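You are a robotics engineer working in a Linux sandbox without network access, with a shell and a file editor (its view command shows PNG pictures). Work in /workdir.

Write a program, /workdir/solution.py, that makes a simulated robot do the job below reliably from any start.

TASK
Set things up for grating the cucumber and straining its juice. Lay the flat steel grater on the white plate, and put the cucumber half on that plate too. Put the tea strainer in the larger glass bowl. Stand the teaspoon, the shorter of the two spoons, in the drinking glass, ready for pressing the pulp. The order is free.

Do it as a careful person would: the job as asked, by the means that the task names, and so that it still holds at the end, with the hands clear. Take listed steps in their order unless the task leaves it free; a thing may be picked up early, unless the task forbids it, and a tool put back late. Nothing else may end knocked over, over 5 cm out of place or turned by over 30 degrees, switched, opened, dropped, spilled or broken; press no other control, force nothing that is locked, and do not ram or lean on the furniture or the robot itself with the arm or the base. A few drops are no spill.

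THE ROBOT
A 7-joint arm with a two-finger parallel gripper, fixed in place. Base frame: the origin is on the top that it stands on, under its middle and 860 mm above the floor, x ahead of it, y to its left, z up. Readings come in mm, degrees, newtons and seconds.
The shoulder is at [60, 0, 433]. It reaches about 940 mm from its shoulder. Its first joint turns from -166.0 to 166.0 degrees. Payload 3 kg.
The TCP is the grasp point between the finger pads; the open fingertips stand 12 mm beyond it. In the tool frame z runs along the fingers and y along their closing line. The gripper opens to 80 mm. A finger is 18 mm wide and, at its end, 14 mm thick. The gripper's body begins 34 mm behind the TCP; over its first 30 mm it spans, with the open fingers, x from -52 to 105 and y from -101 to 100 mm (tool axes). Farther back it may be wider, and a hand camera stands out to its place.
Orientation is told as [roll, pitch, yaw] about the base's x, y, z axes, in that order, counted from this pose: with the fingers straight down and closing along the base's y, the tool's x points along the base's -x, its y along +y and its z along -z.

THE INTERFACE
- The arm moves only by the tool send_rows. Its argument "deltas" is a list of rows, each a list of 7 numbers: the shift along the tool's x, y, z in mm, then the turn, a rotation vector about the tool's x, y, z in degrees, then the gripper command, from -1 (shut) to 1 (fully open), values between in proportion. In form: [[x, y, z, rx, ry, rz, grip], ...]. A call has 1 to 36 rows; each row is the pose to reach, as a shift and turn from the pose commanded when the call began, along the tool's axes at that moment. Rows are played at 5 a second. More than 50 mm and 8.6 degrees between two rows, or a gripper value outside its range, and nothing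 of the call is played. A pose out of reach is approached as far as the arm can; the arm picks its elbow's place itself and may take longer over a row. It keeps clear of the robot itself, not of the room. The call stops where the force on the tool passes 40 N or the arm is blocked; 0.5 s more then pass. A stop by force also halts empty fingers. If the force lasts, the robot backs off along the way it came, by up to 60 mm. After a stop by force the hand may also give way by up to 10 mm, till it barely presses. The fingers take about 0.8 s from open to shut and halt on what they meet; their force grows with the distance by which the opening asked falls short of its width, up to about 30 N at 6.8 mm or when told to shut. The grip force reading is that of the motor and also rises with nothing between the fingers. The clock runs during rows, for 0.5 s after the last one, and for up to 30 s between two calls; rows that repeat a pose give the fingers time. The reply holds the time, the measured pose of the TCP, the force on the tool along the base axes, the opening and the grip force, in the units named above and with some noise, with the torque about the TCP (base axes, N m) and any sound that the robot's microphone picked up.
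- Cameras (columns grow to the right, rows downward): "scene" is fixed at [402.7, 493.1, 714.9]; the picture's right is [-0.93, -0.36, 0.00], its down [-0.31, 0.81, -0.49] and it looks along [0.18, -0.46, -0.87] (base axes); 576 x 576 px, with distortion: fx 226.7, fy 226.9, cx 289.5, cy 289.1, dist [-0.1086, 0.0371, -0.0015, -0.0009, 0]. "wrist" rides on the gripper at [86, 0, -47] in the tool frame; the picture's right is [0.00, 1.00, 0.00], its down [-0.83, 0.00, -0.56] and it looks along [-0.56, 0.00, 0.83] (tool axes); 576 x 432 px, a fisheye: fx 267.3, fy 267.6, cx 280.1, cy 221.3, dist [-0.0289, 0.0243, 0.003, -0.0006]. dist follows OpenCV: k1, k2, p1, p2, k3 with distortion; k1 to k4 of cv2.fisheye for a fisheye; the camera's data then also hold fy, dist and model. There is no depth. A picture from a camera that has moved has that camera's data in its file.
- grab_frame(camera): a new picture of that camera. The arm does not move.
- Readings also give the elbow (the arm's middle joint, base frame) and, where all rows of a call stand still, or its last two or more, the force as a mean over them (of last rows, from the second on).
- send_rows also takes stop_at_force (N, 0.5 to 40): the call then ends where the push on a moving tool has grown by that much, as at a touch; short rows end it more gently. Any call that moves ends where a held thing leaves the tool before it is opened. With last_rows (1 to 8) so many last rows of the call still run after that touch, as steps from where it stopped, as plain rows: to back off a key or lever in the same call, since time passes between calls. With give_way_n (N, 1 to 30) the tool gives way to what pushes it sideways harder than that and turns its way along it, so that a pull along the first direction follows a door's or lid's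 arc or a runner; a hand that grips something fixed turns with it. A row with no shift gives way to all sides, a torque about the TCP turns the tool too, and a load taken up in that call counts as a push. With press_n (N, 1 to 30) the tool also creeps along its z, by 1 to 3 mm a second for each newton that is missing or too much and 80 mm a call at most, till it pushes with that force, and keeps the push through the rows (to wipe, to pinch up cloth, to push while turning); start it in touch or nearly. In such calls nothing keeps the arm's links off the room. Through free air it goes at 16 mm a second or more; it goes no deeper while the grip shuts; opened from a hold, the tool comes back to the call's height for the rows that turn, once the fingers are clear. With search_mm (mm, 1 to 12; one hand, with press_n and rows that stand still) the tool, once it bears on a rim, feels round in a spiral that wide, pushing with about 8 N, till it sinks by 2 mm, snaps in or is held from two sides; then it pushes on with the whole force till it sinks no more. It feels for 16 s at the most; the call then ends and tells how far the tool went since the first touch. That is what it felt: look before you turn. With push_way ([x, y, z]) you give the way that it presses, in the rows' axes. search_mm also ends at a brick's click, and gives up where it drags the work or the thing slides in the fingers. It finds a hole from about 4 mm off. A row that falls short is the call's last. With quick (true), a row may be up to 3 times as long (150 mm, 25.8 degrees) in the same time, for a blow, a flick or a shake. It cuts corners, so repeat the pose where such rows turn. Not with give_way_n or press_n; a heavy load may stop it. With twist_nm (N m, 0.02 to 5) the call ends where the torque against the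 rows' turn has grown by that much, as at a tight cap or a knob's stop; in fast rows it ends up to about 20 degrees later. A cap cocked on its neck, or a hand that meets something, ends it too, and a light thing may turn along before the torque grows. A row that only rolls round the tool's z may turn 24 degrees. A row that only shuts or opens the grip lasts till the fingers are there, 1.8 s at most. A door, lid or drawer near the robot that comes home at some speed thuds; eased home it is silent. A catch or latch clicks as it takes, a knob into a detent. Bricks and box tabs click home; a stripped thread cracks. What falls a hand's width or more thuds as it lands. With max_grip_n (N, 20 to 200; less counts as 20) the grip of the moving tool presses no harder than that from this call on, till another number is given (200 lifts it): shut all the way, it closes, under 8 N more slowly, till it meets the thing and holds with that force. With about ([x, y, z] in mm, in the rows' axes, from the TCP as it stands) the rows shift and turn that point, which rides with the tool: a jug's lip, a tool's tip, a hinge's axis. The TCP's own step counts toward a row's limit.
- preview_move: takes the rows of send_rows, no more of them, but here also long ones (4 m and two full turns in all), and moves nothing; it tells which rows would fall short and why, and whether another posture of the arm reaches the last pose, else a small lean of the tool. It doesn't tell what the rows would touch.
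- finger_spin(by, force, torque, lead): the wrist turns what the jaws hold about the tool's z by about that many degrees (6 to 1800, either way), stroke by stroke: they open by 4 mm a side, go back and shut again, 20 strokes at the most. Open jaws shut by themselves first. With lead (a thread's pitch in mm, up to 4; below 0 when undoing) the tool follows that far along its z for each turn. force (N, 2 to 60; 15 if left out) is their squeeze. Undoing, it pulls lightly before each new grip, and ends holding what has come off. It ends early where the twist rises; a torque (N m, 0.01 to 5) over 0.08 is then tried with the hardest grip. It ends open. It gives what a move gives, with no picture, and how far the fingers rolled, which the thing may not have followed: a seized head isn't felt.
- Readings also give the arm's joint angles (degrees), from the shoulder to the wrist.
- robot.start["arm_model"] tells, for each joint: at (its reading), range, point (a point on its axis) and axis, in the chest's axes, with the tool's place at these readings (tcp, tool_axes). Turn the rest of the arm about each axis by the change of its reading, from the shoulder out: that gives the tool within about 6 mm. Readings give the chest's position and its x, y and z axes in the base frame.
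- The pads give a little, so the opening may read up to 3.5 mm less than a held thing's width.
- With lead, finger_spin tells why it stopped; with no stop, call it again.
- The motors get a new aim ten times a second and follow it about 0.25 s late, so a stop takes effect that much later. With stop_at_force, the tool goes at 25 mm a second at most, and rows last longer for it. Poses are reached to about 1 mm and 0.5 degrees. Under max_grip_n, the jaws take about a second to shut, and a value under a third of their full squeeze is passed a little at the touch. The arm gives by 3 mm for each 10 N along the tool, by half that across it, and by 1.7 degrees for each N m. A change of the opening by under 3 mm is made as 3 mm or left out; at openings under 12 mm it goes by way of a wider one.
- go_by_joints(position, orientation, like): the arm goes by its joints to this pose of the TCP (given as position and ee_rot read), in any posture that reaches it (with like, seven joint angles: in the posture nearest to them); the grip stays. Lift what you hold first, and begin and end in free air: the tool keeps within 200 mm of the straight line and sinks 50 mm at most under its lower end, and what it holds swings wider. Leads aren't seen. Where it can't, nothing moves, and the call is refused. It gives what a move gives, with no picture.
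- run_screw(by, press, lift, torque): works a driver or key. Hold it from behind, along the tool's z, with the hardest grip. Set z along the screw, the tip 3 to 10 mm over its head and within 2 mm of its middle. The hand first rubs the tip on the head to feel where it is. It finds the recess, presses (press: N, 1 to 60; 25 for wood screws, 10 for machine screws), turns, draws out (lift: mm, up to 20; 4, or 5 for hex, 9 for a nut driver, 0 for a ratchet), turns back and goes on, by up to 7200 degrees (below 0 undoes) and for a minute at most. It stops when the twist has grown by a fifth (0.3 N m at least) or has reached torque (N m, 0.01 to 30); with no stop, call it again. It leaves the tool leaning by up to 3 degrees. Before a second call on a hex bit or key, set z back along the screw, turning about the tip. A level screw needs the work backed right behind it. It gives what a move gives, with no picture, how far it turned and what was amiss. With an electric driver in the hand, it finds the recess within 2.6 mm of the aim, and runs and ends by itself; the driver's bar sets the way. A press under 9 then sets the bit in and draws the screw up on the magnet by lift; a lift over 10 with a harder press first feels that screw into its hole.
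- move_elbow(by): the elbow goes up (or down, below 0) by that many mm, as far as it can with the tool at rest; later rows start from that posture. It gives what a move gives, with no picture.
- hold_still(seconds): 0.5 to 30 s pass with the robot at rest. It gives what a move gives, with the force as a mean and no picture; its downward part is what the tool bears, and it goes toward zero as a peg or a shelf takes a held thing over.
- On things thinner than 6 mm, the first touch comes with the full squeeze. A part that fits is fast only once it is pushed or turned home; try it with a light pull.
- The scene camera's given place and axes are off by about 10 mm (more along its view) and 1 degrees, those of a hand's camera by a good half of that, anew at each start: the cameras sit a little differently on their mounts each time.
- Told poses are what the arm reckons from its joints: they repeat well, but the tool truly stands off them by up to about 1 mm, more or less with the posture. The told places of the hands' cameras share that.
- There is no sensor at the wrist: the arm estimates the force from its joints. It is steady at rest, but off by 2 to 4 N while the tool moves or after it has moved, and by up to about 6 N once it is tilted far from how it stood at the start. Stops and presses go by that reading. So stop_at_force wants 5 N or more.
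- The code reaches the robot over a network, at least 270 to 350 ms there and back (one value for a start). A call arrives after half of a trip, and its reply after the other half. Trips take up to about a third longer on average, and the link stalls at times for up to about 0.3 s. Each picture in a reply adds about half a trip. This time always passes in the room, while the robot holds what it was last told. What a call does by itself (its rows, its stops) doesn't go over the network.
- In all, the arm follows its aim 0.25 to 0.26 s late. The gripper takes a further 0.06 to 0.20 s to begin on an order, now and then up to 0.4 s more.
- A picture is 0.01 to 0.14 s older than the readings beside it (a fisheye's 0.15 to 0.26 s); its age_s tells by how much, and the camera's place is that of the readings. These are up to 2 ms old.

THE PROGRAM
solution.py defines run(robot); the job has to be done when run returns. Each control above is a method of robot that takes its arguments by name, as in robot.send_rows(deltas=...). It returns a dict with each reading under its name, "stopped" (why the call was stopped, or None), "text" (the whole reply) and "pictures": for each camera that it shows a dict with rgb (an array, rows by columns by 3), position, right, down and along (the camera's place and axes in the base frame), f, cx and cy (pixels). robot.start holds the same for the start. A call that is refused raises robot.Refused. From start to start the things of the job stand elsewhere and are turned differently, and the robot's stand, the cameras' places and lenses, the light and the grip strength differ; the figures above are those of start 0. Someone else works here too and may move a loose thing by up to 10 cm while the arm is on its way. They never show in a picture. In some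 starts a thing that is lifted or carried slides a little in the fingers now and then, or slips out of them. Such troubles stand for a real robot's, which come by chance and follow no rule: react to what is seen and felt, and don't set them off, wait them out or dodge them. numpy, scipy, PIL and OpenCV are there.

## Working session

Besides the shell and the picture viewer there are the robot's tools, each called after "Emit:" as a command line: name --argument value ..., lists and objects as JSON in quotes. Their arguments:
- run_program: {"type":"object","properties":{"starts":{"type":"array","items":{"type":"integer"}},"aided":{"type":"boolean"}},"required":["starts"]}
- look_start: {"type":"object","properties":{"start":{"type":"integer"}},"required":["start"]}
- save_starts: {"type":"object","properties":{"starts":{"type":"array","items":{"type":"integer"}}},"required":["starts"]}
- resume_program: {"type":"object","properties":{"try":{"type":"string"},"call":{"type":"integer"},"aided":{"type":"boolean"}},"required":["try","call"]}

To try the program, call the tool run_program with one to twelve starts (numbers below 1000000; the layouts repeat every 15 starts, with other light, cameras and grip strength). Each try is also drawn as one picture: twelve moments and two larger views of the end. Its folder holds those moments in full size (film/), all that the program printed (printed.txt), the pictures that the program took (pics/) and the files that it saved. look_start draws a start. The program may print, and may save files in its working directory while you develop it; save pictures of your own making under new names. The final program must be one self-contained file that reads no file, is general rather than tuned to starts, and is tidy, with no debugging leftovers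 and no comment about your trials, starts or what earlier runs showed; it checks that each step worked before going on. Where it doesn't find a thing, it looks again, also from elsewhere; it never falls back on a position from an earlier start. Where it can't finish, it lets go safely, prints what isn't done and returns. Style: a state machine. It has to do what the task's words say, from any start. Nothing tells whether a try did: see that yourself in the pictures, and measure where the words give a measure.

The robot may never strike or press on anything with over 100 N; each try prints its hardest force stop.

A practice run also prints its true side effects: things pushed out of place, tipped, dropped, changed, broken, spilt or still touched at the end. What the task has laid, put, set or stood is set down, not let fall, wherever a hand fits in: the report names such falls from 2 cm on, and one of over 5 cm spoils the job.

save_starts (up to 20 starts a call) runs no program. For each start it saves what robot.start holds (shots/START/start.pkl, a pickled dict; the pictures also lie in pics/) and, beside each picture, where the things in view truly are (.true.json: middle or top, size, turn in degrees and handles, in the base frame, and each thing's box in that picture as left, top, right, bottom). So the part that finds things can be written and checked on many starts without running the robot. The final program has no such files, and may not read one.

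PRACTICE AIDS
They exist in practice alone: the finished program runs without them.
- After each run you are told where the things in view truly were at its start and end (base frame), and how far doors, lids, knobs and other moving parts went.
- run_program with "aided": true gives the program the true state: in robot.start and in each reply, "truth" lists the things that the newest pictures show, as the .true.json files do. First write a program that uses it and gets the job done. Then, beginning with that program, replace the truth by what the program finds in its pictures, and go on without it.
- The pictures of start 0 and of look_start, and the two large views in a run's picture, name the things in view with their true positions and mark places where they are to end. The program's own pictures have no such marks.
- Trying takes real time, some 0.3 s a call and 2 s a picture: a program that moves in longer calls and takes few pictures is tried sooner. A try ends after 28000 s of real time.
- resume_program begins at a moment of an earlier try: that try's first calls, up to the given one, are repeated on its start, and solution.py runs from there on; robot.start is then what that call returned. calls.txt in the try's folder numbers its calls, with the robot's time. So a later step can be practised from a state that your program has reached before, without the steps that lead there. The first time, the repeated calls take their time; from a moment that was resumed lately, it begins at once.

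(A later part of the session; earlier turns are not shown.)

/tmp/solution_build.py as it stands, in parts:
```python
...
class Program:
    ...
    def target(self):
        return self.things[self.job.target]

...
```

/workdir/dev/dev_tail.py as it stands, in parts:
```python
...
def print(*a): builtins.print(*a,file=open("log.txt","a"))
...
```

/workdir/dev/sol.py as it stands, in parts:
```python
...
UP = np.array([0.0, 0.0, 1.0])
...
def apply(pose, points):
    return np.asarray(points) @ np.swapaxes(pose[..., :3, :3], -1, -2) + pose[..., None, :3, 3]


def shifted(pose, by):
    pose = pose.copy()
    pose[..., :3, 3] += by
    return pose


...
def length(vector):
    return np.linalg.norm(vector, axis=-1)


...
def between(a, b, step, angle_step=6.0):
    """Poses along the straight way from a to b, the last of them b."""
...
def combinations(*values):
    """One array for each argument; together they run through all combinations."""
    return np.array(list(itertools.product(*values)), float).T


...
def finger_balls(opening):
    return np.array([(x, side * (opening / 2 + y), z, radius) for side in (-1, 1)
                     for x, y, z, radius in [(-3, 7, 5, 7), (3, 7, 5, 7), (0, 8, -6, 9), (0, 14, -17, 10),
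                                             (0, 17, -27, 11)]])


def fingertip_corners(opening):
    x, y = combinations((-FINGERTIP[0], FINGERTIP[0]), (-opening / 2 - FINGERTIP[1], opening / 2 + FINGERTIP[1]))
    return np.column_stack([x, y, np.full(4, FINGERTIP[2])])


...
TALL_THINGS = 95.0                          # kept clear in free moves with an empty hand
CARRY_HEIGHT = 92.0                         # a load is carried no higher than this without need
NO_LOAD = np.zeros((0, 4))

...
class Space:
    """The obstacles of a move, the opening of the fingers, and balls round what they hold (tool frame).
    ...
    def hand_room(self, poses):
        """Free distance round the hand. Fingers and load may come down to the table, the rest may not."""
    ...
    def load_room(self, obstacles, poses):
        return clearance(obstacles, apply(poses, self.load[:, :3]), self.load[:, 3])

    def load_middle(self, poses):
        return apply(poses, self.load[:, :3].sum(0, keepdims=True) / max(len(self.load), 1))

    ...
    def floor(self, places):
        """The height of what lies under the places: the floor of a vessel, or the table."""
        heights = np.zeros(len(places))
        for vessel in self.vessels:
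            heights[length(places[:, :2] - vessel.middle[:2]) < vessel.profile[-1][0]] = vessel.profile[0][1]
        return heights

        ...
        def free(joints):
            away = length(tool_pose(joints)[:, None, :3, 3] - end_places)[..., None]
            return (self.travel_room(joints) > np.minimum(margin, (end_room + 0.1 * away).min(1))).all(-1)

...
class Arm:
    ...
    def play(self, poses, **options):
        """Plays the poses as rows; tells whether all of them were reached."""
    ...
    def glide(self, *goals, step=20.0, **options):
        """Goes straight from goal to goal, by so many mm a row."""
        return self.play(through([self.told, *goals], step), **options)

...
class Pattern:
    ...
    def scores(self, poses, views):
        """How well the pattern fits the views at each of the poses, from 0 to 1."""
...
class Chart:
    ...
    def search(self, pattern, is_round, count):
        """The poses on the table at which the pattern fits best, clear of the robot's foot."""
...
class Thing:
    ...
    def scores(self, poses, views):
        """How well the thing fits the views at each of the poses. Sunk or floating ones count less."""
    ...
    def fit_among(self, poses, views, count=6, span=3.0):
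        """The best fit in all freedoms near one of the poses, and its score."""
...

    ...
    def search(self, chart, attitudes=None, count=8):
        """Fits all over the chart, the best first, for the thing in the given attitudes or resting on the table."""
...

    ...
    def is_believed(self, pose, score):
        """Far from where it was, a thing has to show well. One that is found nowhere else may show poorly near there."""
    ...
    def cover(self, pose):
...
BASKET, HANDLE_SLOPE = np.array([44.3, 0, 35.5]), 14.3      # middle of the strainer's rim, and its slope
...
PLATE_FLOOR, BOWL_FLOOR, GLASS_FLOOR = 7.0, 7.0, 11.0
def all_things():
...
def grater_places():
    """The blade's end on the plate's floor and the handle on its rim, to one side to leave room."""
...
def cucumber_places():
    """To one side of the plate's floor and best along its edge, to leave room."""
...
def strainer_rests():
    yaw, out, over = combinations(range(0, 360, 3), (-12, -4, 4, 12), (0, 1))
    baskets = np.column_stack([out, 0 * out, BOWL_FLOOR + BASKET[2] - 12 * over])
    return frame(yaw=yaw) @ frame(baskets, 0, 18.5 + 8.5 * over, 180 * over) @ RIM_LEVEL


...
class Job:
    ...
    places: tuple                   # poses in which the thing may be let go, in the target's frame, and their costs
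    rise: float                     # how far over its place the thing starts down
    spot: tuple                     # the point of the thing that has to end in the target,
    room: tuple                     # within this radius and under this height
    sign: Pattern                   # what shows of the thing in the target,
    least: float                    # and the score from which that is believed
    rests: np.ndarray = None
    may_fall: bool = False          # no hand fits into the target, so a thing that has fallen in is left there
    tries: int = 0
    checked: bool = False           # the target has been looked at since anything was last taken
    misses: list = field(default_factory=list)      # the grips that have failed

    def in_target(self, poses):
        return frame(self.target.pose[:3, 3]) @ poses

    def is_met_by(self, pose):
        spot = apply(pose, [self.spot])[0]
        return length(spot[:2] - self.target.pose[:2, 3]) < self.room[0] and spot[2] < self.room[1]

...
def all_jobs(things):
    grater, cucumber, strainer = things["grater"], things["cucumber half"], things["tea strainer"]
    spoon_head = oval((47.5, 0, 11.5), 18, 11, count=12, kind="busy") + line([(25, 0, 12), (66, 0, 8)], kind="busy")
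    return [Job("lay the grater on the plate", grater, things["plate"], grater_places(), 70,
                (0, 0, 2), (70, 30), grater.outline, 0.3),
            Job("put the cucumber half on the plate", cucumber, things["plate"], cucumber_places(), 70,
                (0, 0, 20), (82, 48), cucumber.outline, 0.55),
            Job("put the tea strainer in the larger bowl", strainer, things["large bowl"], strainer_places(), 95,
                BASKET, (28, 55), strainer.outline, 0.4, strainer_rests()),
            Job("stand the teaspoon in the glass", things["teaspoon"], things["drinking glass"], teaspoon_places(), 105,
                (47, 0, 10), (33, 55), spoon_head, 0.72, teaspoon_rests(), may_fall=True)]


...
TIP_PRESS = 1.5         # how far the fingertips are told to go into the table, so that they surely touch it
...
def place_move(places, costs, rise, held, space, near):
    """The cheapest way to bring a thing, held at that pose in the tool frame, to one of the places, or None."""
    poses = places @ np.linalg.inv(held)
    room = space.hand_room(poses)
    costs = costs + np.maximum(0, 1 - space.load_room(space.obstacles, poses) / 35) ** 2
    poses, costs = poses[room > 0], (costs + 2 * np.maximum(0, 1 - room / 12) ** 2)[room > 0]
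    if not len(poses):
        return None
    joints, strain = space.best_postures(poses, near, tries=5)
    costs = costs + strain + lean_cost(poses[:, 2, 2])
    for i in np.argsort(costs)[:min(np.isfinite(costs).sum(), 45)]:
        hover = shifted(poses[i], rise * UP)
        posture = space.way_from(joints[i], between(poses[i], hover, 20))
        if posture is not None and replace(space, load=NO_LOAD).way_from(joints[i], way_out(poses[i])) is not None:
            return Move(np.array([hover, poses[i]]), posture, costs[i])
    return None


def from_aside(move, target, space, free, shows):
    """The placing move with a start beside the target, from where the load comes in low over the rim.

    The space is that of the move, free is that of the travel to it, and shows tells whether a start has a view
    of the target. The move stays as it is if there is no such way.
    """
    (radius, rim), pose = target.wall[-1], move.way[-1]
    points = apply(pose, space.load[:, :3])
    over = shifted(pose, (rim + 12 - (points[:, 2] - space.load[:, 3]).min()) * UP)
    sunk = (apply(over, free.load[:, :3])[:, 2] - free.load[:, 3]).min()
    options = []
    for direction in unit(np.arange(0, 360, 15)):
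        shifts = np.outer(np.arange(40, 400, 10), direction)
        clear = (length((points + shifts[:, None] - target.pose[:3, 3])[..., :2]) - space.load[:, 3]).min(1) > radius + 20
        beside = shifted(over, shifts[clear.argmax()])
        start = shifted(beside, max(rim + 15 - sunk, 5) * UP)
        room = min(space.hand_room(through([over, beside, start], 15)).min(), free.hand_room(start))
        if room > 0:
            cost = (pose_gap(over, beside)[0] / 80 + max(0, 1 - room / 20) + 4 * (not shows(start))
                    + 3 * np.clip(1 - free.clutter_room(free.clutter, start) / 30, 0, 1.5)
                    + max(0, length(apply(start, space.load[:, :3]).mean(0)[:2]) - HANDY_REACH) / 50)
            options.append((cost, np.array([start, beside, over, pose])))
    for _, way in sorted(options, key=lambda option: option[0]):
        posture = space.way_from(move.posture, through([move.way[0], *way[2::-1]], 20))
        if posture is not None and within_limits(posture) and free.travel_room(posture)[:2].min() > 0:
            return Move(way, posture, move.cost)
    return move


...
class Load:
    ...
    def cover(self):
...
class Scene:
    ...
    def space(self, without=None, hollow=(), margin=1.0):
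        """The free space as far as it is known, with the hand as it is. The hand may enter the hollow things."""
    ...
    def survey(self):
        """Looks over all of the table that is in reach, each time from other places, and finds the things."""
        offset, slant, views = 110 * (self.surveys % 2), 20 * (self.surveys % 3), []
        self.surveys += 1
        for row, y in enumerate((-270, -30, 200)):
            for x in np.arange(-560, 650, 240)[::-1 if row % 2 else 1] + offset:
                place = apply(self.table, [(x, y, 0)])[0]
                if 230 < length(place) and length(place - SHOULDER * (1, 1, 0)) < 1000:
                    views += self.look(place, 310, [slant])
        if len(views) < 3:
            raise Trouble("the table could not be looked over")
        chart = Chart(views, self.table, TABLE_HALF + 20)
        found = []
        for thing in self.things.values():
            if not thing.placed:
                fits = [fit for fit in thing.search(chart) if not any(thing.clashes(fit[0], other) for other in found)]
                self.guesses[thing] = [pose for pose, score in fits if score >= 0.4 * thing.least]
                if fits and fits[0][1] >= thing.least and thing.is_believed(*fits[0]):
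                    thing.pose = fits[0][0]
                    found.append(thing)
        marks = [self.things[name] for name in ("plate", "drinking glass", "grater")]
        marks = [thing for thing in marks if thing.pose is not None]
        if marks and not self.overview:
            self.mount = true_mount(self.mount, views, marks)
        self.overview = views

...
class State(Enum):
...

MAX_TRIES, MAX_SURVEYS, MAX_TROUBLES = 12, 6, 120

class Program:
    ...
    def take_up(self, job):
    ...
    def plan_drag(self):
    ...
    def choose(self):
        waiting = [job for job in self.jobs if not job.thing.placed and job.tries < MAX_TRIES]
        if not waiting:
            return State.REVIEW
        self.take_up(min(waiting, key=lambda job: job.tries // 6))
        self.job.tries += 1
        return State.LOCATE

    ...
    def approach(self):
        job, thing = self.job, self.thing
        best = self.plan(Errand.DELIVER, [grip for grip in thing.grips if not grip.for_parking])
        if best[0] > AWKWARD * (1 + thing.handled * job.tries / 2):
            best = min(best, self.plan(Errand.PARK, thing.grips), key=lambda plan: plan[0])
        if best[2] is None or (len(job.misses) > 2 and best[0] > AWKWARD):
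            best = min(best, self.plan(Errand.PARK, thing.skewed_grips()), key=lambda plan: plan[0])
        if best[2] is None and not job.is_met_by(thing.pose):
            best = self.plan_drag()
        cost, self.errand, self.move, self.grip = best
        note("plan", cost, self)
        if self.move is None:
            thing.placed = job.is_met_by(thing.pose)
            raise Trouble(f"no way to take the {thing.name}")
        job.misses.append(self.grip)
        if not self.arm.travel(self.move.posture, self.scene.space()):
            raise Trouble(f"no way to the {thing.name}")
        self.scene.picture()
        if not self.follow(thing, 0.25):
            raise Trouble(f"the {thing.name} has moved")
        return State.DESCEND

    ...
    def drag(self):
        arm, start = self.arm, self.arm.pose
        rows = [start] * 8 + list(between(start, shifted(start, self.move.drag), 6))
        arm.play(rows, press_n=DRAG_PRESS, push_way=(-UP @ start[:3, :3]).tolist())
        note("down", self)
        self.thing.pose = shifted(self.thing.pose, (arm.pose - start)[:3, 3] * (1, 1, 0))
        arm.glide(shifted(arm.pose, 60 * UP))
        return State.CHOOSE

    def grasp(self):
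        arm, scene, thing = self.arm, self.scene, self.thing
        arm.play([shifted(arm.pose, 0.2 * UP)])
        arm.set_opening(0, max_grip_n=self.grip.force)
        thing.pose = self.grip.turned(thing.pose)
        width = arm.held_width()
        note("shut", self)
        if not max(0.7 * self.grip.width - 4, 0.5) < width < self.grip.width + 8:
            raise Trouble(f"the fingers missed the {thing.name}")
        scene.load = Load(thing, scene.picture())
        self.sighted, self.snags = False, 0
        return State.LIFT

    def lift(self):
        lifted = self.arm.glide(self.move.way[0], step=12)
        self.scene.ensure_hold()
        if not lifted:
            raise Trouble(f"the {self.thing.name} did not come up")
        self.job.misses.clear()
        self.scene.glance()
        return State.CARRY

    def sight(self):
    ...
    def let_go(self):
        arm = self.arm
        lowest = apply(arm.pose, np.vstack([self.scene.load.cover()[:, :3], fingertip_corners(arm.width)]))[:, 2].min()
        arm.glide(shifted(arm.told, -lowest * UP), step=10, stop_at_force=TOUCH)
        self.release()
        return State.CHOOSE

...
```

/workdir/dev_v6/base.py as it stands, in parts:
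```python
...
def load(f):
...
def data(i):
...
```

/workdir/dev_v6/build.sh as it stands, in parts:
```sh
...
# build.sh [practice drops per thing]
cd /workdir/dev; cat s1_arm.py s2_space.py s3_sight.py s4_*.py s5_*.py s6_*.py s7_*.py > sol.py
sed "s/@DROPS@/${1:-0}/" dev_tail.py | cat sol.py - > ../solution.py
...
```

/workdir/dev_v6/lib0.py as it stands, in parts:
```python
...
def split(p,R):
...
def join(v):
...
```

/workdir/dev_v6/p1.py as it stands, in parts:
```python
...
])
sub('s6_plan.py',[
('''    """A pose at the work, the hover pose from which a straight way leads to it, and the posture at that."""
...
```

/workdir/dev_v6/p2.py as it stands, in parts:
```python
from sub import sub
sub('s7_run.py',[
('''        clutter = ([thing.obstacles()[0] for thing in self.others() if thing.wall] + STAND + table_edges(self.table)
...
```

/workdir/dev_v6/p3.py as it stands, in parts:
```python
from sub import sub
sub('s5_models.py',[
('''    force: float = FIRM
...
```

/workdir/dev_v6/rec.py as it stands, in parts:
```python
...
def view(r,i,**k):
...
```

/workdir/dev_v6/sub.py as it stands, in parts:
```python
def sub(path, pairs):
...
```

```bash
cd /workdir/dev && cat > t47.py <<'E'
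import glob,re,sys
rows=[]
for f in sorted(glob.glob('/workdir/runs/0[123]*/log.txt')):
    run=f.split('/')[-2]; plan=None; cur=None; t=0; thing=None
    for l in open(f):
        m=re.match(r'== (\w+) (.*?) ?call (\d+) t (\d+)',l)
        if m:
            st,thing,t=m[1],m[2],int(m[4])
            if st=='LIFT' and plan: cur=dict(run=run,thing=thing,plan=plan,t0=t,w=w,end=None)
            if cur and st in('CHOOSE','CHECK'):
                cur['dur']=t-cur['t0']; rows.append(cur); cur=None
        m=re.match(r'\s+plan \S+ (\w+) \[(.*?)\] (\S+) (\S+) a(\S+) b(\S+)',l)
        if m: plan=(m[1],int(m[2].split(',')[0]),float(m[3]),int(m[5]),int(m[6]))
        m=re.match(r'\s+shut off.* w (\S+)',l)
        if m: w=float(m[1])
        if cur and cur['end'] is None:
            if 'practice drop' in l: cur['end']='practice'
            elif 'left the tool' in l: cur['end']='SLIP '+st+' '+re.search(r'\[.*?\]',l[l.index('left'):])[0].split(',')[-1].strip(' ]')
            elif 'slipped out' in l: cur['end']='SLIP? '+st
            elif 'DANGLES' in l: cur['end']='DANGLE'
import collections
for th in('grater','cucumber half','tea strainer','teaspoon'):
    R=[r for r in rows if r['thing']==th]
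    print(th,len(R),'slips',sum(str(r['end']).startswith('SLIP') for r in R),'held s',sum(r['dur'] for r in R))
    G=collections.defaultdict(list)
    for r in R: G[(r['plan'][1],r['plan'][2],abs(r['plan'][4])>5)].append(r)
    for k,v in sorted(G.items()): print('   x,w,rolled',k,'n',len(v),'slips',sum(str(r['end']).startswith('SLIP') for r in v),'dangle',sum(r['end']=='DANGLE' for r in v),'s',sum(r['dur'] for r in v))
if len(sys.argv)>1:
  last=None
  for r in rows:
    if r['thing']==sys.argv[1]:
        if r['run']!=last: print(); print(r['run'],end=': '); last=r['run']
        print(f"x{r['plan'][1]} a{r['plan'][3]} b{r['plan'][4]} w{r['w']} {r['dur']}s {r['end'] or 'ok'}",end=' | ')
E
python t47.py grater
```

```text
grater 87 slips 36 held s 1505
   x,w,rolled (-100, 30.0, False) n 3 slips 1 dangle 0 s 49
   x,w,rolled (-62, 30.0, False) n 2 slips 1 dangle 0 s 30
   x,w,rolled (-62, 30.0, True) n 3 slips 3 dangle 0 s 19
   x,w,rolled (32, 66.0, False) n 37 slips 12 dangle 1 s 662
   x,w,rolled (32, 66.0, True) n 4 slips 2 dangle 0 s 62
   x,w,rolled (65, 66.0, False) n 26 slips 7 dangle 0 s 448
   x,w,rolled (65, 66.0, True) n 3 slips 3 dangle 0 s 100
   x,w,rolled (100, 66.0, False) n 4 slips 2 dangle 0 s 62
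   x,w,rolled (100, 66.0, True) n 5 slips 5 dangle 0 s 73
cucumber half 43 slips 0 held s 849
   x,w,rolled (8, 38.0, False) n 42 slips 0 dangle 0 s 827
   x,w,rolled (8, 38.0, True) n 1 slips 0 dangle 0 s 22
tea strainer 67 slips 7 held s 1500
   x,w,rolled (-65, 17.0, False) n 2 slips 0 dangle 0 s 42
   x,w,rolled (-65, 17.0, True) n 1 slips 0 dangle 0 s 25
   x,w,rolled (-45, 17.0, False) n 1 slips 0 dangle 0 s 28
   x,w,rolled (-45, 17.0, True) n 1 slips 1 dangle 0 s 7
   x,w,rolled (-25, 17.0, False) n 2 slips 0 dangle 0 s 49
   x,w,rolled (-10, 17.0, False) n 44 slips 4 dangle 3 s 1066
   x,w,rolled (-10, 17.0, True) n 1 slips 1 dangle 0 s 7
   x,w,rolled (44, 70.0, False) n 3 slips 1 dangle 0 s 44
   x,w,rolled (44, 70.0, True) n 8 slips 0 dangle 0 s 147
   x,w,rolled (46, 68.0, False) n 2 slips 0 dangle 0 s 48
   x,w,rolled (63, 2.0, False) n 2 slips 0 dangle 0 s 37
teaspoon 62 slips 3 held s 1217
   x,w,rolled (-48, 7.0, False) n 31 slips 1 dangle 0 s 642
   x,w,rolled (-48, 7.0, True) n 1 slips 0 dangle 0 s 31
   x,w,rolled (-38, 7.0, False) n 8 slips 1 dangle 0 s 175
   x,w,rolled (-27, 7.0, False) n 13 slips 0 dangle 0 s 203
   x,w,rolled (-17, 7.0, False) n 5 slips 0 dangle 0 s 106
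   x,w,rolled (-17, 7.0, True) n 1 slips 0 dangle 0 s 16
   x,w,rolled (5, 7.0, False) n 3 slips 1 dangle 0 s 44

012_start30: x32 a0 b0 w63.8 16s practice | x32 a6 b0 w63.8 18s ok | 
012_start31: x65 a0 b0 w63.8 15s practice | x65 a0 b0 w63.8 23s ok | x100 a-24 b0 w63.5 21s ok | 
012_start32: x65 a0 b0 w63.9 12s practice | x32 a4 b-8 w63.0 20s ok | 
012_start33: x32 a-15 b0 w64.4 13s practice | x32 a0 b0 w64.4 19s ok | 
012_start34: x32 a0 b0 w64.3 13s practice | x32 a0 b0 w64.3 19s ok | 
013_start31: x65 a-30 b0 w63.8 16s practice | x65 a10 b0 w64.1 22s ok | 
013_start35: x65 a-15 b0 w64.0 7s SLIP LIFT 63 | x65 a-15 b0 w64.0 11s SLIP CARRY 162 | x32 a12 b0 w64.5 11s SLIP CARRY 82 | x32 a15 b0 w64.2 16s practice | x-100 a0 b0 w29.1 19s ok | 
013_start36: x32 a0 b0 w64.5 19s practice | x-100 a0 b4 w28.5 6s SLIP LIFT 69 | x65 a11 b0 w64.2 30s ok | 
013_start37: x32 a0 b0 w64.1 7s SLIP LIFT 70 | x32 a0 b0 w64.1 12s practice | x32 a0 b0 w64.1 7s SLIP LIFT 94 | x32 a0 b0 w64.1 34s ok | 
019_start39: x32 a0 b0 w64.2 24s ok | 
019_start40: x65 a25 b0 w64.1 19s SLIP CARRY 207 | x65 a-15 b0 w64.1 16s SLIP CARRY 104 | x32 a-16 b8 w63.8 23s ok | 
019_start41: x32 a25 b0 w64.0 20s SLIP LOWER 57 | x32 a1 b-4 w64.0 31s ok | 
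019_start42: x32 a0 b0 w64.3 22s ok | 
019_start43: x32 a25 b0 w64.2 24s ok | 
020_start38: x-100 a15 b0 w28.8 24s ok | 
021_start45: x65 a0 b0 w64.0 20s practice | x-62 a1 b-8 w28.6 6s SLIP LIFT 68 | x-62 a0 b-8 w28.8 7s SLIP LIFT 76 | x-62 a1 b-4 w29.0 7s SLIP LIFT 67 | x-62 a1 b-4 w29.0 23s ok | x65 a0 b0 w64.2 16s ok | x65 a0 b0 w64.0 16s ok | x65 a0 b0 w64.2 16s ok | x65 a0 b0 w64.2 15s ok | x65 a0 b0 w64.2 15s ok | 
021_start47: x32 a0 b0 w64.0 13s practice | x32 a0 b0 w64.0 23s ok | 
021_start48: x32 a-15 b0 w64.3 11s SLIP SIGHT 134 | x65 a0 b0 w63.9 14s practice | x32 a2 b0 w64.6 16s SLIP SIGHT 121 | x65 a0 b0 w63.9 27s ok | 
021_start49: x32 a0 b0 w64.1 24s practice | x32 a-2 b-8 w63.5 8s SLIP LIFT 61 | x32 a-2 b-8 w63.9 11s SLIP SIGHT 174 | x100 a-15 b0 w63.5 12s SLIP SIGHT 166 | x65 a-13 b4 w64.1 26s ok | 
021_start59: x65 a-15 b0 w63.7 15s practice | x100 a-15 b0 w63.4 22s ok | 
030_start45: x32 a0 b0 w64.5 7s SLIP LIFT 65 | x65 a0 b0 w64.0 8s SLIP LIFT 96 | x32 a0 b0 w64.5 17s practice | x-62 a23 b-8 w28.8 6s SLIP LIFT 66 | x32 a0 b0 w64.5 20s DANGLE | x32 a15 b0 w64.5 7s SLIP LIFT 82 | x32 a15 b0 w64.5 22s SLIP LOWER 55 | x32 a-6 b4 w64.5 7s SLIP LIFT 86 | x32 a-6 b4 w64.5 30s ok | x100 a-15 b0 w63.8 7s SLIP LIFT 70 | x32 a0 b0 w64.5 39s ok | 
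030_start47: x32 a0 b0 w64.0 14s practice | x65 a0 b0 w63.6 21s ok | 
030_start48: x32 a-15 b0 w64.3 24s practice | x65 a1 b13 w62.6 67s SLIP LOWER 52 | x32 a-9 b0 w64.3 19s ok | 
030_start49: x32 a0 b0 w64.1 25s practice | x100 a0 b-8 w63.2 7s SLIP LIFT 61 | x100 a0 b-8 w63.2 8s SLIP LIFT 49 | x100 a-14 b-8 w63.0 7s SLIP LIFT 63 | x65 a0 b-8 w63.5 17s SLIP SIGHT 80 | x65 a1 b-13 w62.6 16s SLIP SIGHT 75 | x65 a-15 b0 w63.7 13s SLIP CARRY 103 | x100 a-3 b13 w63.0 10s SLIP SIGHT 109 | x100 a12 b13 w63.4 41s SLIP SIGHT 78 | 
030_start50: x65 a-15 b0 w64.0 23s practice | x32 a-15 b0 w64.4 8s SLIP LIFT 59 | x32 a-15 b0 w64.4 11s SLIP CARRY 88 | x65 a4 b0 w64.4 7s SLIP LIFT 86 | x65 a17 b0 w64.4 25s ok | 
```

```bash
cd /workdir/dev && python t47.py 'tea strainer' | sed -n '/^$/,$p' | grep -e SLIP -e DANG | cut -c1-330; echo; python t47.py teaspoon | sed -n '/^$/,$p' | grep -e SLIP -e DANG| cut -c1-330; echo; grep -c SLID /workdir/runs/0[123]*/log.txt | grep -v ':0' | cut -d/ -f4- | tr '\n' ' '; echo; for r in /workdir/runs/0{12,13,19,21,30}_*; do echo -n "$(basename $r):$(grep -m1 'shut off' $r/log.txt | sed 's/.* gf //') "; done
```

```text
012_start32: x44 a-25 b-17 w63.8 22s practice | x-10 a-15 b-8 w16.9 7s SLIP LIFT 95 | x44 a-10 b-11 w66.1 18s ok | x-10 a0 b0 w17.1 23s ok | 
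012_start34: x-10 a0 b4 w17.2 13s SLIP SIGHT 118 | x44 a8 b3 w63.1 15s practice | x-10 a15 b0 w17.2 29s ok | 
019_start40: x44 a-25 b-17 w63.5 16s ok | x-10 a2 b0 w17.1 27s DANGLE | x-10 a15 b0 w17.4 22s ok | 
020_start38: x-10 a15 b0 w17.1 7s SLIP LIFT 82 | x-10 a15 b0 w17.1 26s ok | 
021_start45: x-10 a15 b0 w17.4 14s practice | x-45 a-12 b8 w17.2 7s SLIP LIFT 100 | x-25 a0 b0 w17.4 27s ok | 
021_start49: x-10 a0 b4 w16.9 13s DANGLE | x-10 a15 b0 w16.9 53s ok | x-10 a15 b0 w16.7 15s DANGLE | x-10 a15 b-4 w16.7 38s ok | 
030_start45: x-10 a15 b0 w17.2 18s practice | x44 a3 b0 w65.8 8s SLIP LIFT 105 | x44 a4 b0 w63.1 21s ok | x-10 a0 b0 w17.4 8s SLIP LIFT 93 | x-10 a0 b0 w17.4 32s ok | 
030_start50: x44 a-20 b23 w65.9 16s practice | x-10 a0 b0 w17.2 13s SLIP CARRY 106 | x-10 a0 b0 w17.2 27s ok | 

012_start34: x-38 a25 b0 w7.2 8s SLIP LIFT 86 | x-38 a25 b0 w7.2 15s practice | x-38 a25 b0 w7.3 27s ok | 
013_start38: x5 a-15 b-4 w5.0 7s SLIP LIFT 77 | x5 a-30 b0 w4.7 19s ok | x-48 a15 b0 w7.4 17s ok | x-48 a15 b0 w7.4 17s ok | x-38 a25 b0 w7.1 28s practice | 
030_start45: x-48 a15 b0 w8.4 19s practice | x-27 a-15 b-3 w2.0 21s ok | x-48 a15 b0 w7.9 13s ok | x-48 a15 b0 w7.9 6s SLIP LIFT 49 | x-38 a161 b0 w7.7 33s ok | 

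012_start31/log.txt:2 012_start32/log.txt:1 013_start35/log.txt:2 013_start37/log.txt:1 016_start36/log.txt:3 017_start36/log.txt:1 018_start36/log.txt:2 019_start41/log.txt:1 019_start42/log.txt:1 019_start43/log.txt:1 020_start38/log.txt:2 021_start45/log.txt:1 021_start49/log.txt:6 030_start45/log.txt:4 030_start48/log.txt:1 030_start49/log.txt:4 030_start50/log.txt:1 
012_start30:42.7 012_start31:34.8 012_start32:35.9 012_start33:20.3 012_start34:26.7 013_start31:35.5 013_start35:32.1 013_start36:26.1 013_start37:31.9 013_start38:20.3 019_start39:36.7 019_start40:25.6 019_start41:45.0 019_start42:20.8 019_start43:32.9 021_start45:21.0 021_start47:37.8 021_start48:37.2 021_start49:43.0 021_start59:42.3 030_start45:20.9 030_start47:37.9 030_start48:36.6 030_start49:43.4 030_start50:25.1 
```

```bash
cd /workdir/dev && ls /workdir/runs/030_start45; sed -n 50,62p /workdir/runs/030_start45/calls.txt | cut -c1-250; grep -n -e 'hold w' /workdir/runs/030_start{45,50}/log.txt | sed 's/.*start//' | cut -c1-170 | head -50
```

```text
calls.txt
film
film.png
log.txt
pics
printed.txt
rec.pkl
solution.py
50 109.2 s send_rows
51 112.0 s send_rows
52 112.4 s grab_frame
53 115.2 s send_rows
54 117.8 s send_rows
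55 118.8 s send_rows
56 120.7 s send_rows
57 121.0 s grab_frame
58 123.2 s send_rows
59 124.7 s send_rows
60 126.7 s send_rows
61 127.9 s send_rows
62 129.4 s send_rows
45/log.txt:64:   hold w 64.5 n 44 present 0.77 best 0.77 [0, 0, 0]  [722, 56, 84] y82 t0 true [722, 53, 85] y82 t0 err 2.9 pic 40
45/log.txt:124:   hold w 64.5 n 48 present -0.04 best 0.20 [4, 7, 36] DANGLES [639, 221, 85] y115 t0 true [637, 223, 100] y116 t32 err 2.7 pic 64
45/log.txt:173:   hold w 17.2 n 32 present 0.79 best 0.81 [0, 0, -2]  [432, 100, 109] y-177 t0 true [433, 101, 109] y-176 t3 err 1.7 pic 87
45/log.txt:214:   hold w 63.1 n 55 present 0.77 best 0.77 [0, 0, 0]  [358, 263, 111] y-121 t6 true [358, 264, 110] y-120 t3 err 1.5 pic 104
45/log.txt:219:   hold w 63.1 n 55 present 0.74 best 0.76 [-2, 0, 0]  [500, 7, 99] y30 t0 true [500, 7, 98] y32 t3 err 0.4 pic 105
45/log.txt:256:   hold w 17.4 n 34 present 0.85 best 0.90 [0, 0, -2]  [467, -9, 108] y34 t0 true [468, -10, 108] y36 t3 err 1.5 pic 124
45/log.txt:262:   hold w 17.4 n 34 present 0.75 best 0.76 [0, 0, -2]  [60, 385, 149] y80 t33 true [62, 385, 149] y81 t33 err 1.5 pic 125
45/log.txt:284:   hold w 8.4 n 36 present 0.65 best 0.79 [0, 0, -2]  [822, 35, 90] y-88 t0 true [823, 35, 90] y-90 t2 err 0.6 pic 137
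45/log.txt:362:   hold w 1.3 n 27 present 0.11 best 0.33 [-10, 0, -38] SLID [518, 10, 58] y-19 t38 true [541, 8, 73] y-20 t88 err 22.9 pic 185
45/log.txt:445:   hold w 64.5 n 37 present 0.61 best 0.61 [0, 0, 0]  [622, 189, 85] y96 t0 true [622, 186, 85] y95 t0 err 2.7 pic 210
45/log.txt:449:   hold w 64.5 n 37 present 0.45 best 0.49 [4, -2, 0]  [584, 157, 82] y54 t27 true [582, 155, 83] y47 t27 err 2.8 pic 211
45/log.txt:455:   hold w 64.5 n 37 present 0.62 best 0.62 [0, 0, 0]  [343, 59, 61] y60 t4 true [342, 57, 61] y59 t5 err 2.1 pic 212
45/log.txt:492:   hold w 64.5 n 25 present 0.75 best 0.75 [0, 0, 0]  [371, 133, 101] y60 t6 true [369, 132, 100] y59 t7 err 2.2 pic 229
45/log.txt:496:   hold w 64.5 n 25 present 0.54 best 0.57 [2, 0, 2]  [483, 111, 90] y-1 t25 true [481, 112, 90] y-7 t26 err 2.1 pic 230
45/log.txt:503:   hold w 64.5 n 25 present 0.54 best 0.55 [2, 0, 2]  [483, 113, 90] y-1 t25 true [481, 114, 90] y-7 t26 err 2.6 pic 231
45/log.txt:510:   hold w 64.5 n 25 present 0.52 best 0.54 [0, 0, -2]  [483, 113, 90] y-1 t25 true [481, 114, 90] y-7 t26 err 2.6 pic 232
45/log.txt:517:   hold w 64.5 n 25 present 0.57 best 0.57 [0, 0, 0]  [484, 114, 90] y-1 t25 true [482, 115, 90] y-7 t26 err 2.1 pic 233
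45/log.txt:526:   hold w 64.5 n 25 present 0.73 best 0.74 [0, 0, -2]  [449, 107, 78] y0 t0 true [447, 107, 77] y0 t3 err 2.3 pic 234
45/log.txt:565:   hold w 64.5 n 33 present 0.66 best 0.71 [2, 0, 0]  [456, 107, 85] y1 t0 true [450, 107, 84] y0 t1 err 6.2 pic 251
45/log.txt:573:   hold w 64.5 n 33 present 0.47 best 0.54 [2, 0, 0]  [326, 389, 60] y60 t4 true [322, 384, 61] y59 t4 err 6.3 pic 252
45/log.txt:597:   hold w 7.7 n 33 present 0.43 best 0.73 [0, 0, -10] SLID [502, 3, 85] y-34 t166 true [502, 3, 75] y-34 t170 err 0.2 pic 264
45/log.txt:602:   hold w 7.5 n 33 present 0.22 best 0.54 [8, 7, -32] SLID [698, 307, 166] y-150 t97 true [700, 308, 174] y-150 t119 err 2.1 pic 265
45/log.txt:608:   hold w 7.5 n 33 present 0.49 best 0.67 [0, 7, -20] SLID [777, 224, 186] y-99 t126 true [778, 227, 187] y-105 t135 err 3.0 pic 266
45/log.txt:614:   hold w 7.5 n 33 present 0.48 best 0.53 [2, 7, -24]  [689, 302, 179] y-150 t119 true [691, 303, 181] y-150 t129 err 2.2 pic 267
50/log.txt:29:   hold w 64.0 n 38 present 0.69 best 0.75 [0, 0, 2]  [16, -859, 85] y95 t0 true [16, -862, 86] y96 t0 err 2.7 pic 25
50/log.txt:69:   hold w 64.4 n 38 present 0.81 best 0.84 [2, 0, -2]  [11, -810, 85] y65 t0 true [10, -814, 85] y65 t0 err 4.3 pic 42
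50/log.txt:109:   hold w 64.4 n 24 present 0.54 best 0.54 [0, 0, 0]  [-5, -691, 128] y-21 t19 true [-5, -689, 126] y-21 t19 err 2.0 pic 59
50/log.txt:114:   hold w 64.4 n 24 present 0.05 best 0.51 [0, 0, -4] SLID [-23, -337, 52] y-60 t0 true [-22, -336, 49] y-62 t0 err 1.5 pic 60
50/log.txt:120:   hold w 64.4 n 24 present 0.54 best 0.54 [0, 0, -4]  [-23, -338, 57] y-60 t4 true [-21, -336, 54] y-62 t4 err 2.5 pic 61
50/log.txt:193:   hold w 65.9 n 53 present 0.86 best 0.89 [-2, 0, 0]  [15, -217, 109] y-0 t0 true [14, -217, 108] y-1 t0 err 0.9 pic 105
50/log.txt:215:   hold w 18.7 n 30 present -0.23 best 0.24 [0, 0, 26]  [11, -381, 109] y-89 t0 true [17, -307, 26] y-89 t2 err 74.0 pic 114
50/log.txt:240:   hold w 17.2 n 28 present 0.84 best 0.88 [2, 0, 0]  [16, -309, 109] y-88 t0 true [16, -307, 109] y-89 t3 err 2.2 pic 126
50/log.txt:246:   hold w 17.2 n 28 present 0.65 best 0.79 [0, 4, 8]  [363, -295, 150] y-40 t33 true [362, -293, 150] y-41 t37 err 2.0 pic 127
50/log.txt:266:   hold w 8.2 n 32 present 0.85 best 0.85 [0, 0, 0]  [181, -738, 90] y-135 t0 true [180, -739, 90] y-135 t1 err 1.5 pic 137
50/log.txt:290:   hold w 6.2 n 24 present 0.87 best 0.87 [0, 0, 0]  [242, -618, 90] y-107 t0 true [242, -621, 90] y-106 t5 err 2.8 pic 149
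50/log.txt:295:   hold w 6.2 n 24 present 0.48 best 0.60 [2, 0, -2]  [331, -576, 178] y-120 t61 true [331, -577, 175] y-119 t61 err 1.2 pic 150
```

```bash
cd /workdir/dev && cat > t48.py <<'E'
from sol import *
import base,pickle,collections
MT=pickle.load(open('mt2.pkl','rb'))
S=collections.defaultdict(dict)
for i in range(15):
    D=base.data(i); T=np.linalg.inv(MT[i][1])
    for s in [D['start']]+D['shots']:
        for t in s['truth']:
            if 'centre' in t and t['centre'][2]<400:
                p=apply(T,[t['centre']])[0]; S[t['name']][i]=(p,t.get('size'),length(np.array(t['centre'][:2])-[60,0]))
for n,v in S.items():
    P=np.array([x[0] for x in v.values()]); print(n,len(v),'size',next(iter(v.values()))[1],'x',P[:,0].min().round(),P[:,0].max().round(),'y',P[:,1].min().round(),P[:,1].max().round(),'z',P[:,2].mean().round(),'r',round(min(x[2] for x in v.values())),round(max(x[2] for x in v.values())))
E
python t48.py; cat t34.py; cat t43.py | head -30
```

```text
grater 15 size [69.0, 249.0, 6.0] x 188.0 398.0 y -353.0 -147.0 z 2.0 r 482 875
plate 15 size [223.0, 223.0, 22.0] x -108.0 42.0 y -156.0 82.0 z 11.0 r 218 594
cucumber half 15 size [71.0, 41.0, 41.0] x -122.0 133.0 y -372.0 -162.0 z 19.0 r 269 691
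tea strainer 15 size [184.0, 65.0, 47.0] x -372.0 -54.0 y -347.0 -180.0 z 24.0 r 157 397
large glass bowl 15 size [160.0, 158.0, 69.0] x -359.0 -189.0 y 145.0 320.0 z 35.0 r 359 633
teaspoon 15 size [140.0, 29.0, 14.0] x 106.0 390.0 y -283.0 68.0 z 7.0 r 410 815
tumbler 15 size [80.0, 78.0, 92.0] x -23.0 386.0 y 44.0 231.0 z 46.0 r 468 877
small glass bowl 15 size [100.0, 98.0, 49.0] x -305.0 -236.0 y -83.0 -17.0 z 24.0 r 163 358
lid 15 size [28.0, 28.0, 16.0] x -105.0 367.0 y 277.0 353.0 z 99.0 r 615 1061
sponge 14 size None x -675.0 -630.0 y -60.0 -48.0 z 16.0 r 208 595
face cloth 15 size None x -588.0 -542.0 y 212.0 223.0 z 3.0 r 427 655
spoon 15 size [189.0, 39.0, 18.0] x 330.0 399.0 y -67.0 -5.0 z 9.0 r 505 938
mask brush 15 size [161.0, 23.0, 8.0] x 391.0 460.0 y -86.0 -25.0 z 4.0 r 555 992
brown sugar jar 15 size [68.0, 68.0, 90.0] x 130.0 199.0 y 291.0 353.0 z 45.0 r 615 933
honey jar 15 size [70.0, 70.0, 96.0] x 325.0 394.0 y 273.0 335.0 z 48.0 r 709 1078
gram flour jar 15 size [68.0, 68.0, 90.0] x 15.0 84.0 y 282.0 344.0 z 45.0 r 565 842
dip dish 15 size [85.0, 83.0, 30.0] x 435.0 504.0 y 152.0 214.0 z 15.0 r 707 1115
rose water bottle 15 size [48.0, 48.0, 148.0] x -105.0 -36.0 y 277.0 341.0 z 74.0 r 541 760
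kitchen scale 15 size [170.0, 220.0, 18.0] x 555.0 624.0 y -50.0 14.0 z 9.0 r 723 1160
kitchen scale tare button 15 size None x 604.0 673.0 y -140.0 -76.0 z 19.0 r 749 1194
cotton pad 4 size None x 572.0 613.0 y 196.0 205.0 z 1.0 r 798 1124
kettle switch 5 size None x -937.0 -931.0 y 93.0 101.0 z 88.0 r 501 600
kettle lid 5 size None x -989.0 -983.0 y 191.0 199.0 z 265.0 r 605 695
kettle 3 size [219.0, 156.0, 196.0] x -961.0 -954.0 y 190.0 197.0 z 164.0 r 584 672
dish brush 3 size [250.0, 50.0, 39.0] x -985.0 -980.0 y -110.0 -103.0 z 70.0 r 446 579
kettle base plug 4 size [36.0, 40.0, 43.0] x -875.0 -867.0 y 395.0 402.0 z 200.0 r 702 752
kettle base 3 size [179.0, 179.0, 23.0] x -993.0 -986.0 y 190.0 197.0 z 62.0 r 607 698
kettle base cord 2 size None x -901.0 -898.0 y 353.0 359.0 z 81.0 r 678 703
# re-run all recorded close looks of handled things
from sol import *
import rec,sys,time
NAMES={'spoon':'tablespoon'}
for run in sys.argv[1:]:
    r=rec.load(run); T=all_things(); seen=0
    for x in r['rec']:
        if x['what']!='find' or T[x['name']].wall or x['n']<3: continue
        seen+=1
        if seen>9: break
        th=T[x['name']]; th.handled=True
        vs=[rec.view(r,i) for i in range(x['pic']-x['n']+1,x['pic']+1)]
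        tr=[t for i in range(x['pic']+1) for t in r['pics'][i]['truth'] or [] if t['name']==x['name']][-1]
        if length(x['pose'][:2,3]-tr['centre'][:2])>150: continue
        t0=time.time(); p,s=th.locate(Chart(vs,frame(np.array(tr['centre'])*(1,1,0)+(30,20,0)),(150,150)),True); c=th.cover(p)
        cz={'grater':2,'cucumber half':19,'tea strainer':24,'teaspoon':7}[th.name]
        print(run,x['pic'],th.name[:6],'old %.2f new %.2f'%(x['score'],s),'err %.0f'%length(apply(p,[[0,0,cz]])[0,:2]-tr['centre'][:2]),'dz %.0f'%(apply(p,[[0,0,cz]])[0,2]-tr['centre'][2]),'t%.0f/%s'%(np.degrees(np.arccos(p[2,2])),tr['tilt']),'low %.0f'%(c[:,2]-c[:,3]).min(),round(time.time()-t0),flush=True)
from sol import *
import rec,t8,t23,time
def rebuild(run,name,k,lay):
    r=rec.load(run); x=[x for x in r['rec'] if x['what']=='plan' and x['name']==name][k]
    P=t8.setup(lay); S=P.scene; S.mount,S.table=r['mount'],r['table']
    for n,p in x['poses'].items(): S.things[n].pose=p
    P.arm.joints=x['joints']; P.arm.width=80
    P.take_up([j for j in P.jobs if j.thing.name==name][0]); return P
if __name__=='__main__':
    P=rebuild('021_start49','tea strainer',1,4); S=P.scene
    b=P.plan(Errand.DELIVER,[g for g in P.thing.grips if not g.for_parking]); hold=np.linalg.inv(b[2].way[-1])@P.thing.pose
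    S.things['large bowl'].pose[:2,3]=520,215
    sp=P.placing_space(Errand.DELIVER,hold,b[3]); places,costs=P.places(Errand.DELIVER)
    poses=places@np.linalg.inv(hold); room=sp.hand_room(poses); ok=room>0; print(ok.sum())
    j,st=sp.best_postures(poses[ok],b[2].posture,5); c=costs[ok]+st
    for i in np.argsort(c)[:25]:
        p=poses[ok][i]; print(round(c[i],1),round(room[ok][i],1),round(heading(places[ok][i][:2,0])),sp.way_from(j[i],between(p,shifted(p,95*UP),20)) is not None,replace(sp,load=NO_LOAD).way_from(j[i],way_out(p)) is not None, np.round(j[i]))
```

```bash
cd /workdir && cp -r dev dev_v7 && cd dev && cat > /tmp/p.py <<'E'
from sub import sub
sub('s2_space.py',[
("""CARRY_HEIGHT = 92.0                         # a load is carried no higher than this without need
""","""LIFT_HEIGHT, CARRY_HEIGHT = 40.0, 92.0      # a load is lifted to the one, and goes over the other only at need
"""),
("""    def load_middle(self, poses):
""","""    def lowest(self, poses):
        \"\"\"The height of the lowest point of fingers and load.\"\"\"
        balls = np.vstack([finger_balls(self.opening), self.load])
        return (apply(poses, balls[:, :3])[..., 2] - balls[:, 3]).min(-1)

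    def load_middle(self, poses):
"""),
])
sub('s6_plan.py',[
("""    poses = places @ np.linalg.inv(held)
    room = space.hand_room(poses)
    costs = costs + np.maximum(0, 1 - space.load_room(space.obstacles, poses) / 35) ** 2
""","""    poses = places @ np.linalg.inv(held)
    tips = apply(poses, fingertip_corners(space.opening))[..., 2].min(-1)
    gaps = np.maximum(space.floor(poses[:, :3, 3]) - 2 * TIP_PRESS - tips, 0)      # left under the thing by the fingers
    poses = shifted(poses, np.outer(gaps, UP))
    room = space.hand_room(poses)
    costs = costs + gaps / 5 + np.maximum(0, 1 - space.load_room(space.obstacles, poses) / 35) ** 2
"""),
("""    over = shifted(pose, (rim + 12 - (points[:, 2] - space.load[:, 3]).min()) * UP)
    sunk = (apply(over, free.load[:, :3])[:, 2] - free.load[:, 3]).min()
""","""    over = shifted(pose, (rim + 12 - space.lowest(pose)) * UP)
"""),
("""max(rim + 15 - sunk, 5)""","""max(rim + 15 - free.lowest(over), 5)"""),
])
sub('s5_models.py',[
("""    yaw, out, over = combinations(range(0, 360, 3), (-12, -4, 4, 12), (0, 1))
    baskets = np.column_stack([out, 0 * out, BOWL_FLOOR + BASKET[2] - 12 * over])
""","""    yaw, out, side, over = combinations(range(0, 360, 3), (-12, -4, 4, 12), range(-16, 17, 8), (0, 1))
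    baskets = np.column_stack([out, side, BOWL_FLOOR + BASKET[2] - 12 * over])
"""),
("""grater_places(), 70,""","""grater_places(), 45,"""),
("""cucumber_places(), 70,""","""cucumber_places(), 45,"""),
("""    tries: int = 0
""","""    tries: int = 0
    idle: int = 0                   # tries since the thing was last got hold of
"""),
])
sub('s7_run.py',[
("""                if fits and fits[0][1] >= thing.least and thing.is_believed(*fits[0]):
                    thing.pose = fits[0][0]
                    found.append(thing)
""","""                if thing.seen and not thing.lost:
                    found.append(thing)
                elif fits and fits[0][1] >= thing.least and thing.is_believed(*fits[0]):
                    thing.pose = fits[0][0]
                    found.append(thing)
"""),
("MAX_TRIES, MAX_SURVEYS, MAX_TROUBLES = 12, 6, 120","MAX_TRIES, MAX_IDLE, MAX_SURVEYS, MAX_TROUBLES = 25, 9, 6, 150"),
("""        waiting = [job for job in self.jobs if not job.thing.placed and job.tries < MAX_TRIES]
""","""        waiting = [job for job in self.jobs if not job.thing.placed and job.tries < MAX_TRIES and job.idle < MAX_IDLE]
"""),
("""        self.take_up(min(waiting, key=lambda job: job.tries // 6))
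        self.job.tries += 1
""","""        self.take_up(min(waiting, key=lambda job: job.idle // 4))
        self.job.tries += 1
        self.job.idle += 1
"""),
("""        if best[2] is None and not job.is_met_by(thing.pose):
            best = self.plan_drag()
""","""        if (best[2] is None or len(job.misses) > 3) and not job.is_met_by(thing.pose):
            drag = self.plan_drag()
            best = best if drag[2] is None else drag
"""),
("""        arm.glide(shifted(arm.pose, 60 * UP))
        return State.CHOOSE
""","""        self.job.misses.clear()
        arm.glide(shifted(arm.pose, 60 * UP))
        return State.CHOOSE
"""),
("""        self.sighted, self.snags = False, 0
""","""        self.sighted, self.snags, self.job.idle = False, 0, 0
"""),
("""        lifted = self.arm.glide(self.move.way[0], step=12)
""","""        space, way = self.scene.space(), between(self.arm.told, self.move.way[0], 12)
        enough = (space.lowest(way) > LIFT_HEIGHT) & (space.hand_room(way) > 15)
        lifted = self.arm.play(way[:enough.argmax() + 1] if enough.any() else way)
"""),
("""        lowest = apply(arm.pose, np.vstack([self.scene.load.cover()[:, :3], fingertip_corners(arm.width)]))[:, 2].min()
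""","""        lowest = Space([], opening=arm.width, load=self.scene.load.cover()).lowest(arm.pose) + 4
"""),
])
E
PYTHONPATH=. python /tmp/p.py && ./build.sh 0 && cat > t49.py <<'E'
# re-run recorded in-target checks
from sol import *
import rec,sys,glob,time
for run in sys.argv[2:]:
    r=rec.load(run); T=all_things(); J={j.thing.name:j for j in all_jobs(T)}
    for x in r['rec']:
        if x['what']!='check' or x['name']!=sys.argv[1]: continue
        j=J[x['name']]; j.target.pose=x['target']; th=j.thing
        vs=[rec.view(r,i) for i in range(x['pic']-x['n']+1,x['pic']+1)]
        tr=[t for i in range(x['pic']+1) for t in r['pics'][i]['truth'] or [] if t['name']==x['name']][-1]
        if length(x['target'][:2,3]-tr['centre'][:2])>70 and np.random.rand()<0.7: continue
        out=[]; t0=time.time()
        for up in (1,-1):
            R=j.in_target(j.rests); p,s=th.fit_among(R[R[:,2,2]*up>0],vs,span=1.5)
            out.append('%.2f/%.2f err %.0f t%.0f'%(s,j.sign.scores(p[None],vs)[0],length(apply(p,[[0,0,24]])[0]-tr['centre']),np.degrees(np.arccos(p[2,2]))))
        print(run,x['pic'],'true t',tr['tilt'],'|',' | '.join(out),round(time.time()-t0,1),flush=True)
E
python t49.py 'tea strainer' 030_start48 030_start45 030_start47 030_start50 021_start49 018_start36 017_start36 2>&1 | head -50
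```

```text
030_start48 86 true t 33 | 0.51/0.73 err 2 t34 | 0.37/0.58 err 1 t169 2.4
030_start48 90 true t 33 | 0.52/0.73 err 2 t33 | 0.39/0.61 err 2 t170 2.3
030_start48 94 true t 33 | 0.54/0.74 err 1 t33 | 0.39/0.62 err 1 t170 2.2
030_start48 97 true t 33 | 0.54/0.73 err 1 t34 | 0.39/0.61 err 3 t170 2.3
030_start48 101 true t 86 | 0.22/0.35 err 8 t31 | 0.19/0.32 err 13 t169 2.3
030_start48 151 true t 86 | 0.20/0.36 err 10 t32 | 0.18/0.33 err 14 t169 2.2
030_start48 180 true t 86 | 0.16/0.38 err 6 t37 | 0.14/0.34 err 6 t169 2.4
030_start48 209 true t 86 | 0.26/0.41 err 6 t37 | 0.23/0.40 err 7 t165 2.5
030_start48 216 true t 63 | 0.29/0.42 err 3 t33 | 0.25/0.40 err 5 t166 2.4
030_start48 242 true t 63 | 0.31/0.42 err 2 t36 | 0.27/0.39 err 8 t163 2.3
030_start48 251 true t 63 | 0.23/0.35 err 7 t33 | 0.16/0.30 err 14 t167 2.4
030_start45 129 true t 34 | 0.43/0.61 err 3 t34 | 0.29/0.49 err 4 t170 2.4
030_start45 273 true t 34 | 0.67/0.80 err 1 t35 | 0.58/0.73 err 2 t168 2.3
030_start47 87 true t 33 | 0.62/0.80 err 3 t32 | 0.43/0.61 err 3 t167 2.2
030_start47 114 true t 33 | 0.60/0.78 err 2 t32 | 0.43/0.62 err 2 t169 2.3
030_start50 116 true t 3 | 0.00/0.04 err 510 t35 | 0.00/0.06 err 508 t169 2.2
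030_start50 129 true t 34 | 0.46/0.73 err 2 t33 | 0.33/0.64 err 1 t168 2.3
030_start50 157 true t 34 | 0.46/0.72 err 3 t32 | 0.32/0.62 err 1 t168 2.3
021_start49 125 true t 3 | 0.01/0.13 err 543 t33 | 0.01/0.06 err 556 t164 2.3
021_start49 139 true t 33 | 0.43/0.67 err 1 t31 | 0.30/0.58 err 1 t168 2.1
021_start49 154 true t 33 | 0.44/0.68 err 1 t31 | 0.30/0.59 err 1 t168 2.1
018_start36 41 true t 32 | 0.77/0.90 err 1 t32 | 0.62/0.76 err 1 t169 2.0
018_start36 97 true t 32 | 0.68/0.80 err 1 t32 | 0.47/0.63 err 3 t168 1.8
017_start36 45 true t 170 | 0.00/0.07 err 313 t34 | 0.00/0.06 err 264 t167 1.9
017_start36 55 true t 170 | 0.00/0.08 err 323 t32 | 0.00/0.08 err 277 t168 2.2
017_start36 73 true t 170 | 0.00/0.09 err 287 t36 | 0.00/0.11 err 287 t165 2.1
017_start36 102 true t 170 | 0.00/0.09 err 312 t37 | 0.00/0.06 err 273 t169 2.3
```

```bash
cd /workdir/dev; cat t23.py
```

```text
from t8 import *
class FL(Load):
    def __init__(s,thing,hold): s.thing=thing; s.hold=hold; s.dangles=False; s.marks=None
def leg(sp,a,b):
    import sol; log=[]; sol.note=lambda *x: log.append(x[1]); t0=time.time()
    rt=sp.careful_route(a,b)
    if rt is None: return 'NOROUTE'
    Q=np.concatenate([np.linspace(p,q,30) for p,q in zip([a,*rt],rt)]); z=sp.load_middle(tool_pose(Q))[:,0,2]
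    return f'e{log[-1]} n{len(rt)} z{z[0]:.0f}<{z.max():.0f}>{z[-1]:.0f} {time.time()-t0:.0f}s'
def carry(P,errand,move,grip):
    S=P.scene; hold=np.linalg.inv(move.way[-1])@P.thing.pose; S.load=FL(P.thing,hold); P.arm.width=grip.width; P.arm.joints=move.posture
    S.view=S.overview[0]; v=S.view; v.opening=grip.width; v.set_mount(S.mount); v.hide(S.load.cover())
    m=P.placing(errand,P.places(errand),hold,grip,move.posture); t0=time.time()
    if errand is Errand.DELIVER: m=from_aside(m,P.target,P.placing_space(errand,hold,grip),S.space(),lambda T:S.shows(P.target,T))
    sp=S.space(); out=''; q=move.posture
    if errand is Errand.DELIVER and not S.shows(P.target,m.way[0]):
        vp=viewpoints(P.target.middle(),P.target.view_distance(),45,sp,q,[])
        if len(vp):
            T=tool_pose(vp[0]); out='SIGHT '+leg(sp,q,vp[0])+f' sh{S.view.share_in_sight(apply(P.target.pose,P.target.outline.points),T):.1f} '; q=vp[0]
        else: out='NOVIEW '
    out+=leg(sp,q,m.posture)
    d=f"{P.thing.name[:5]}{' PARK' if errand is Errand.PARK else ''} w{len(m.way)} {out}"
    P.thing.pose=m.way[-1]@hold; S.load=None; P.arm.width=80; P.arm.joints=m.posture
    if errand is Errand.DELIVER: P.target.filled=True
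    return d
def job2(P,j):
    P.take_up(j); out=[]
    for k in range(3):
        j.tries+=1; b=P.plan(Errand.DELIVER,[g for g in j.thing.grips if not g.for_parking])
        if b[0]>AWKWARD*(1+j.thing.handled*j.tries/2): b=min(b,P.plan(Errand.PARK,j.thing.grips),key=lambda p:p[0])
        if b[2] is None: out.append(j.thing.name+' NONE'); break
        out.append(carry(P,*b[1:])); P.thing.handled=True
        if b[1] is not Errand.PARK: break
    return ' > '.join(out)
if __name__=='__main__':
  for i in map(int,sys.argv[1:]):
    P=setup(i,True); t0=time.time()
    print(i,' | '.join(job2(P,j) for j in P.jobs),round(time.time()-t0),flush=True)
```

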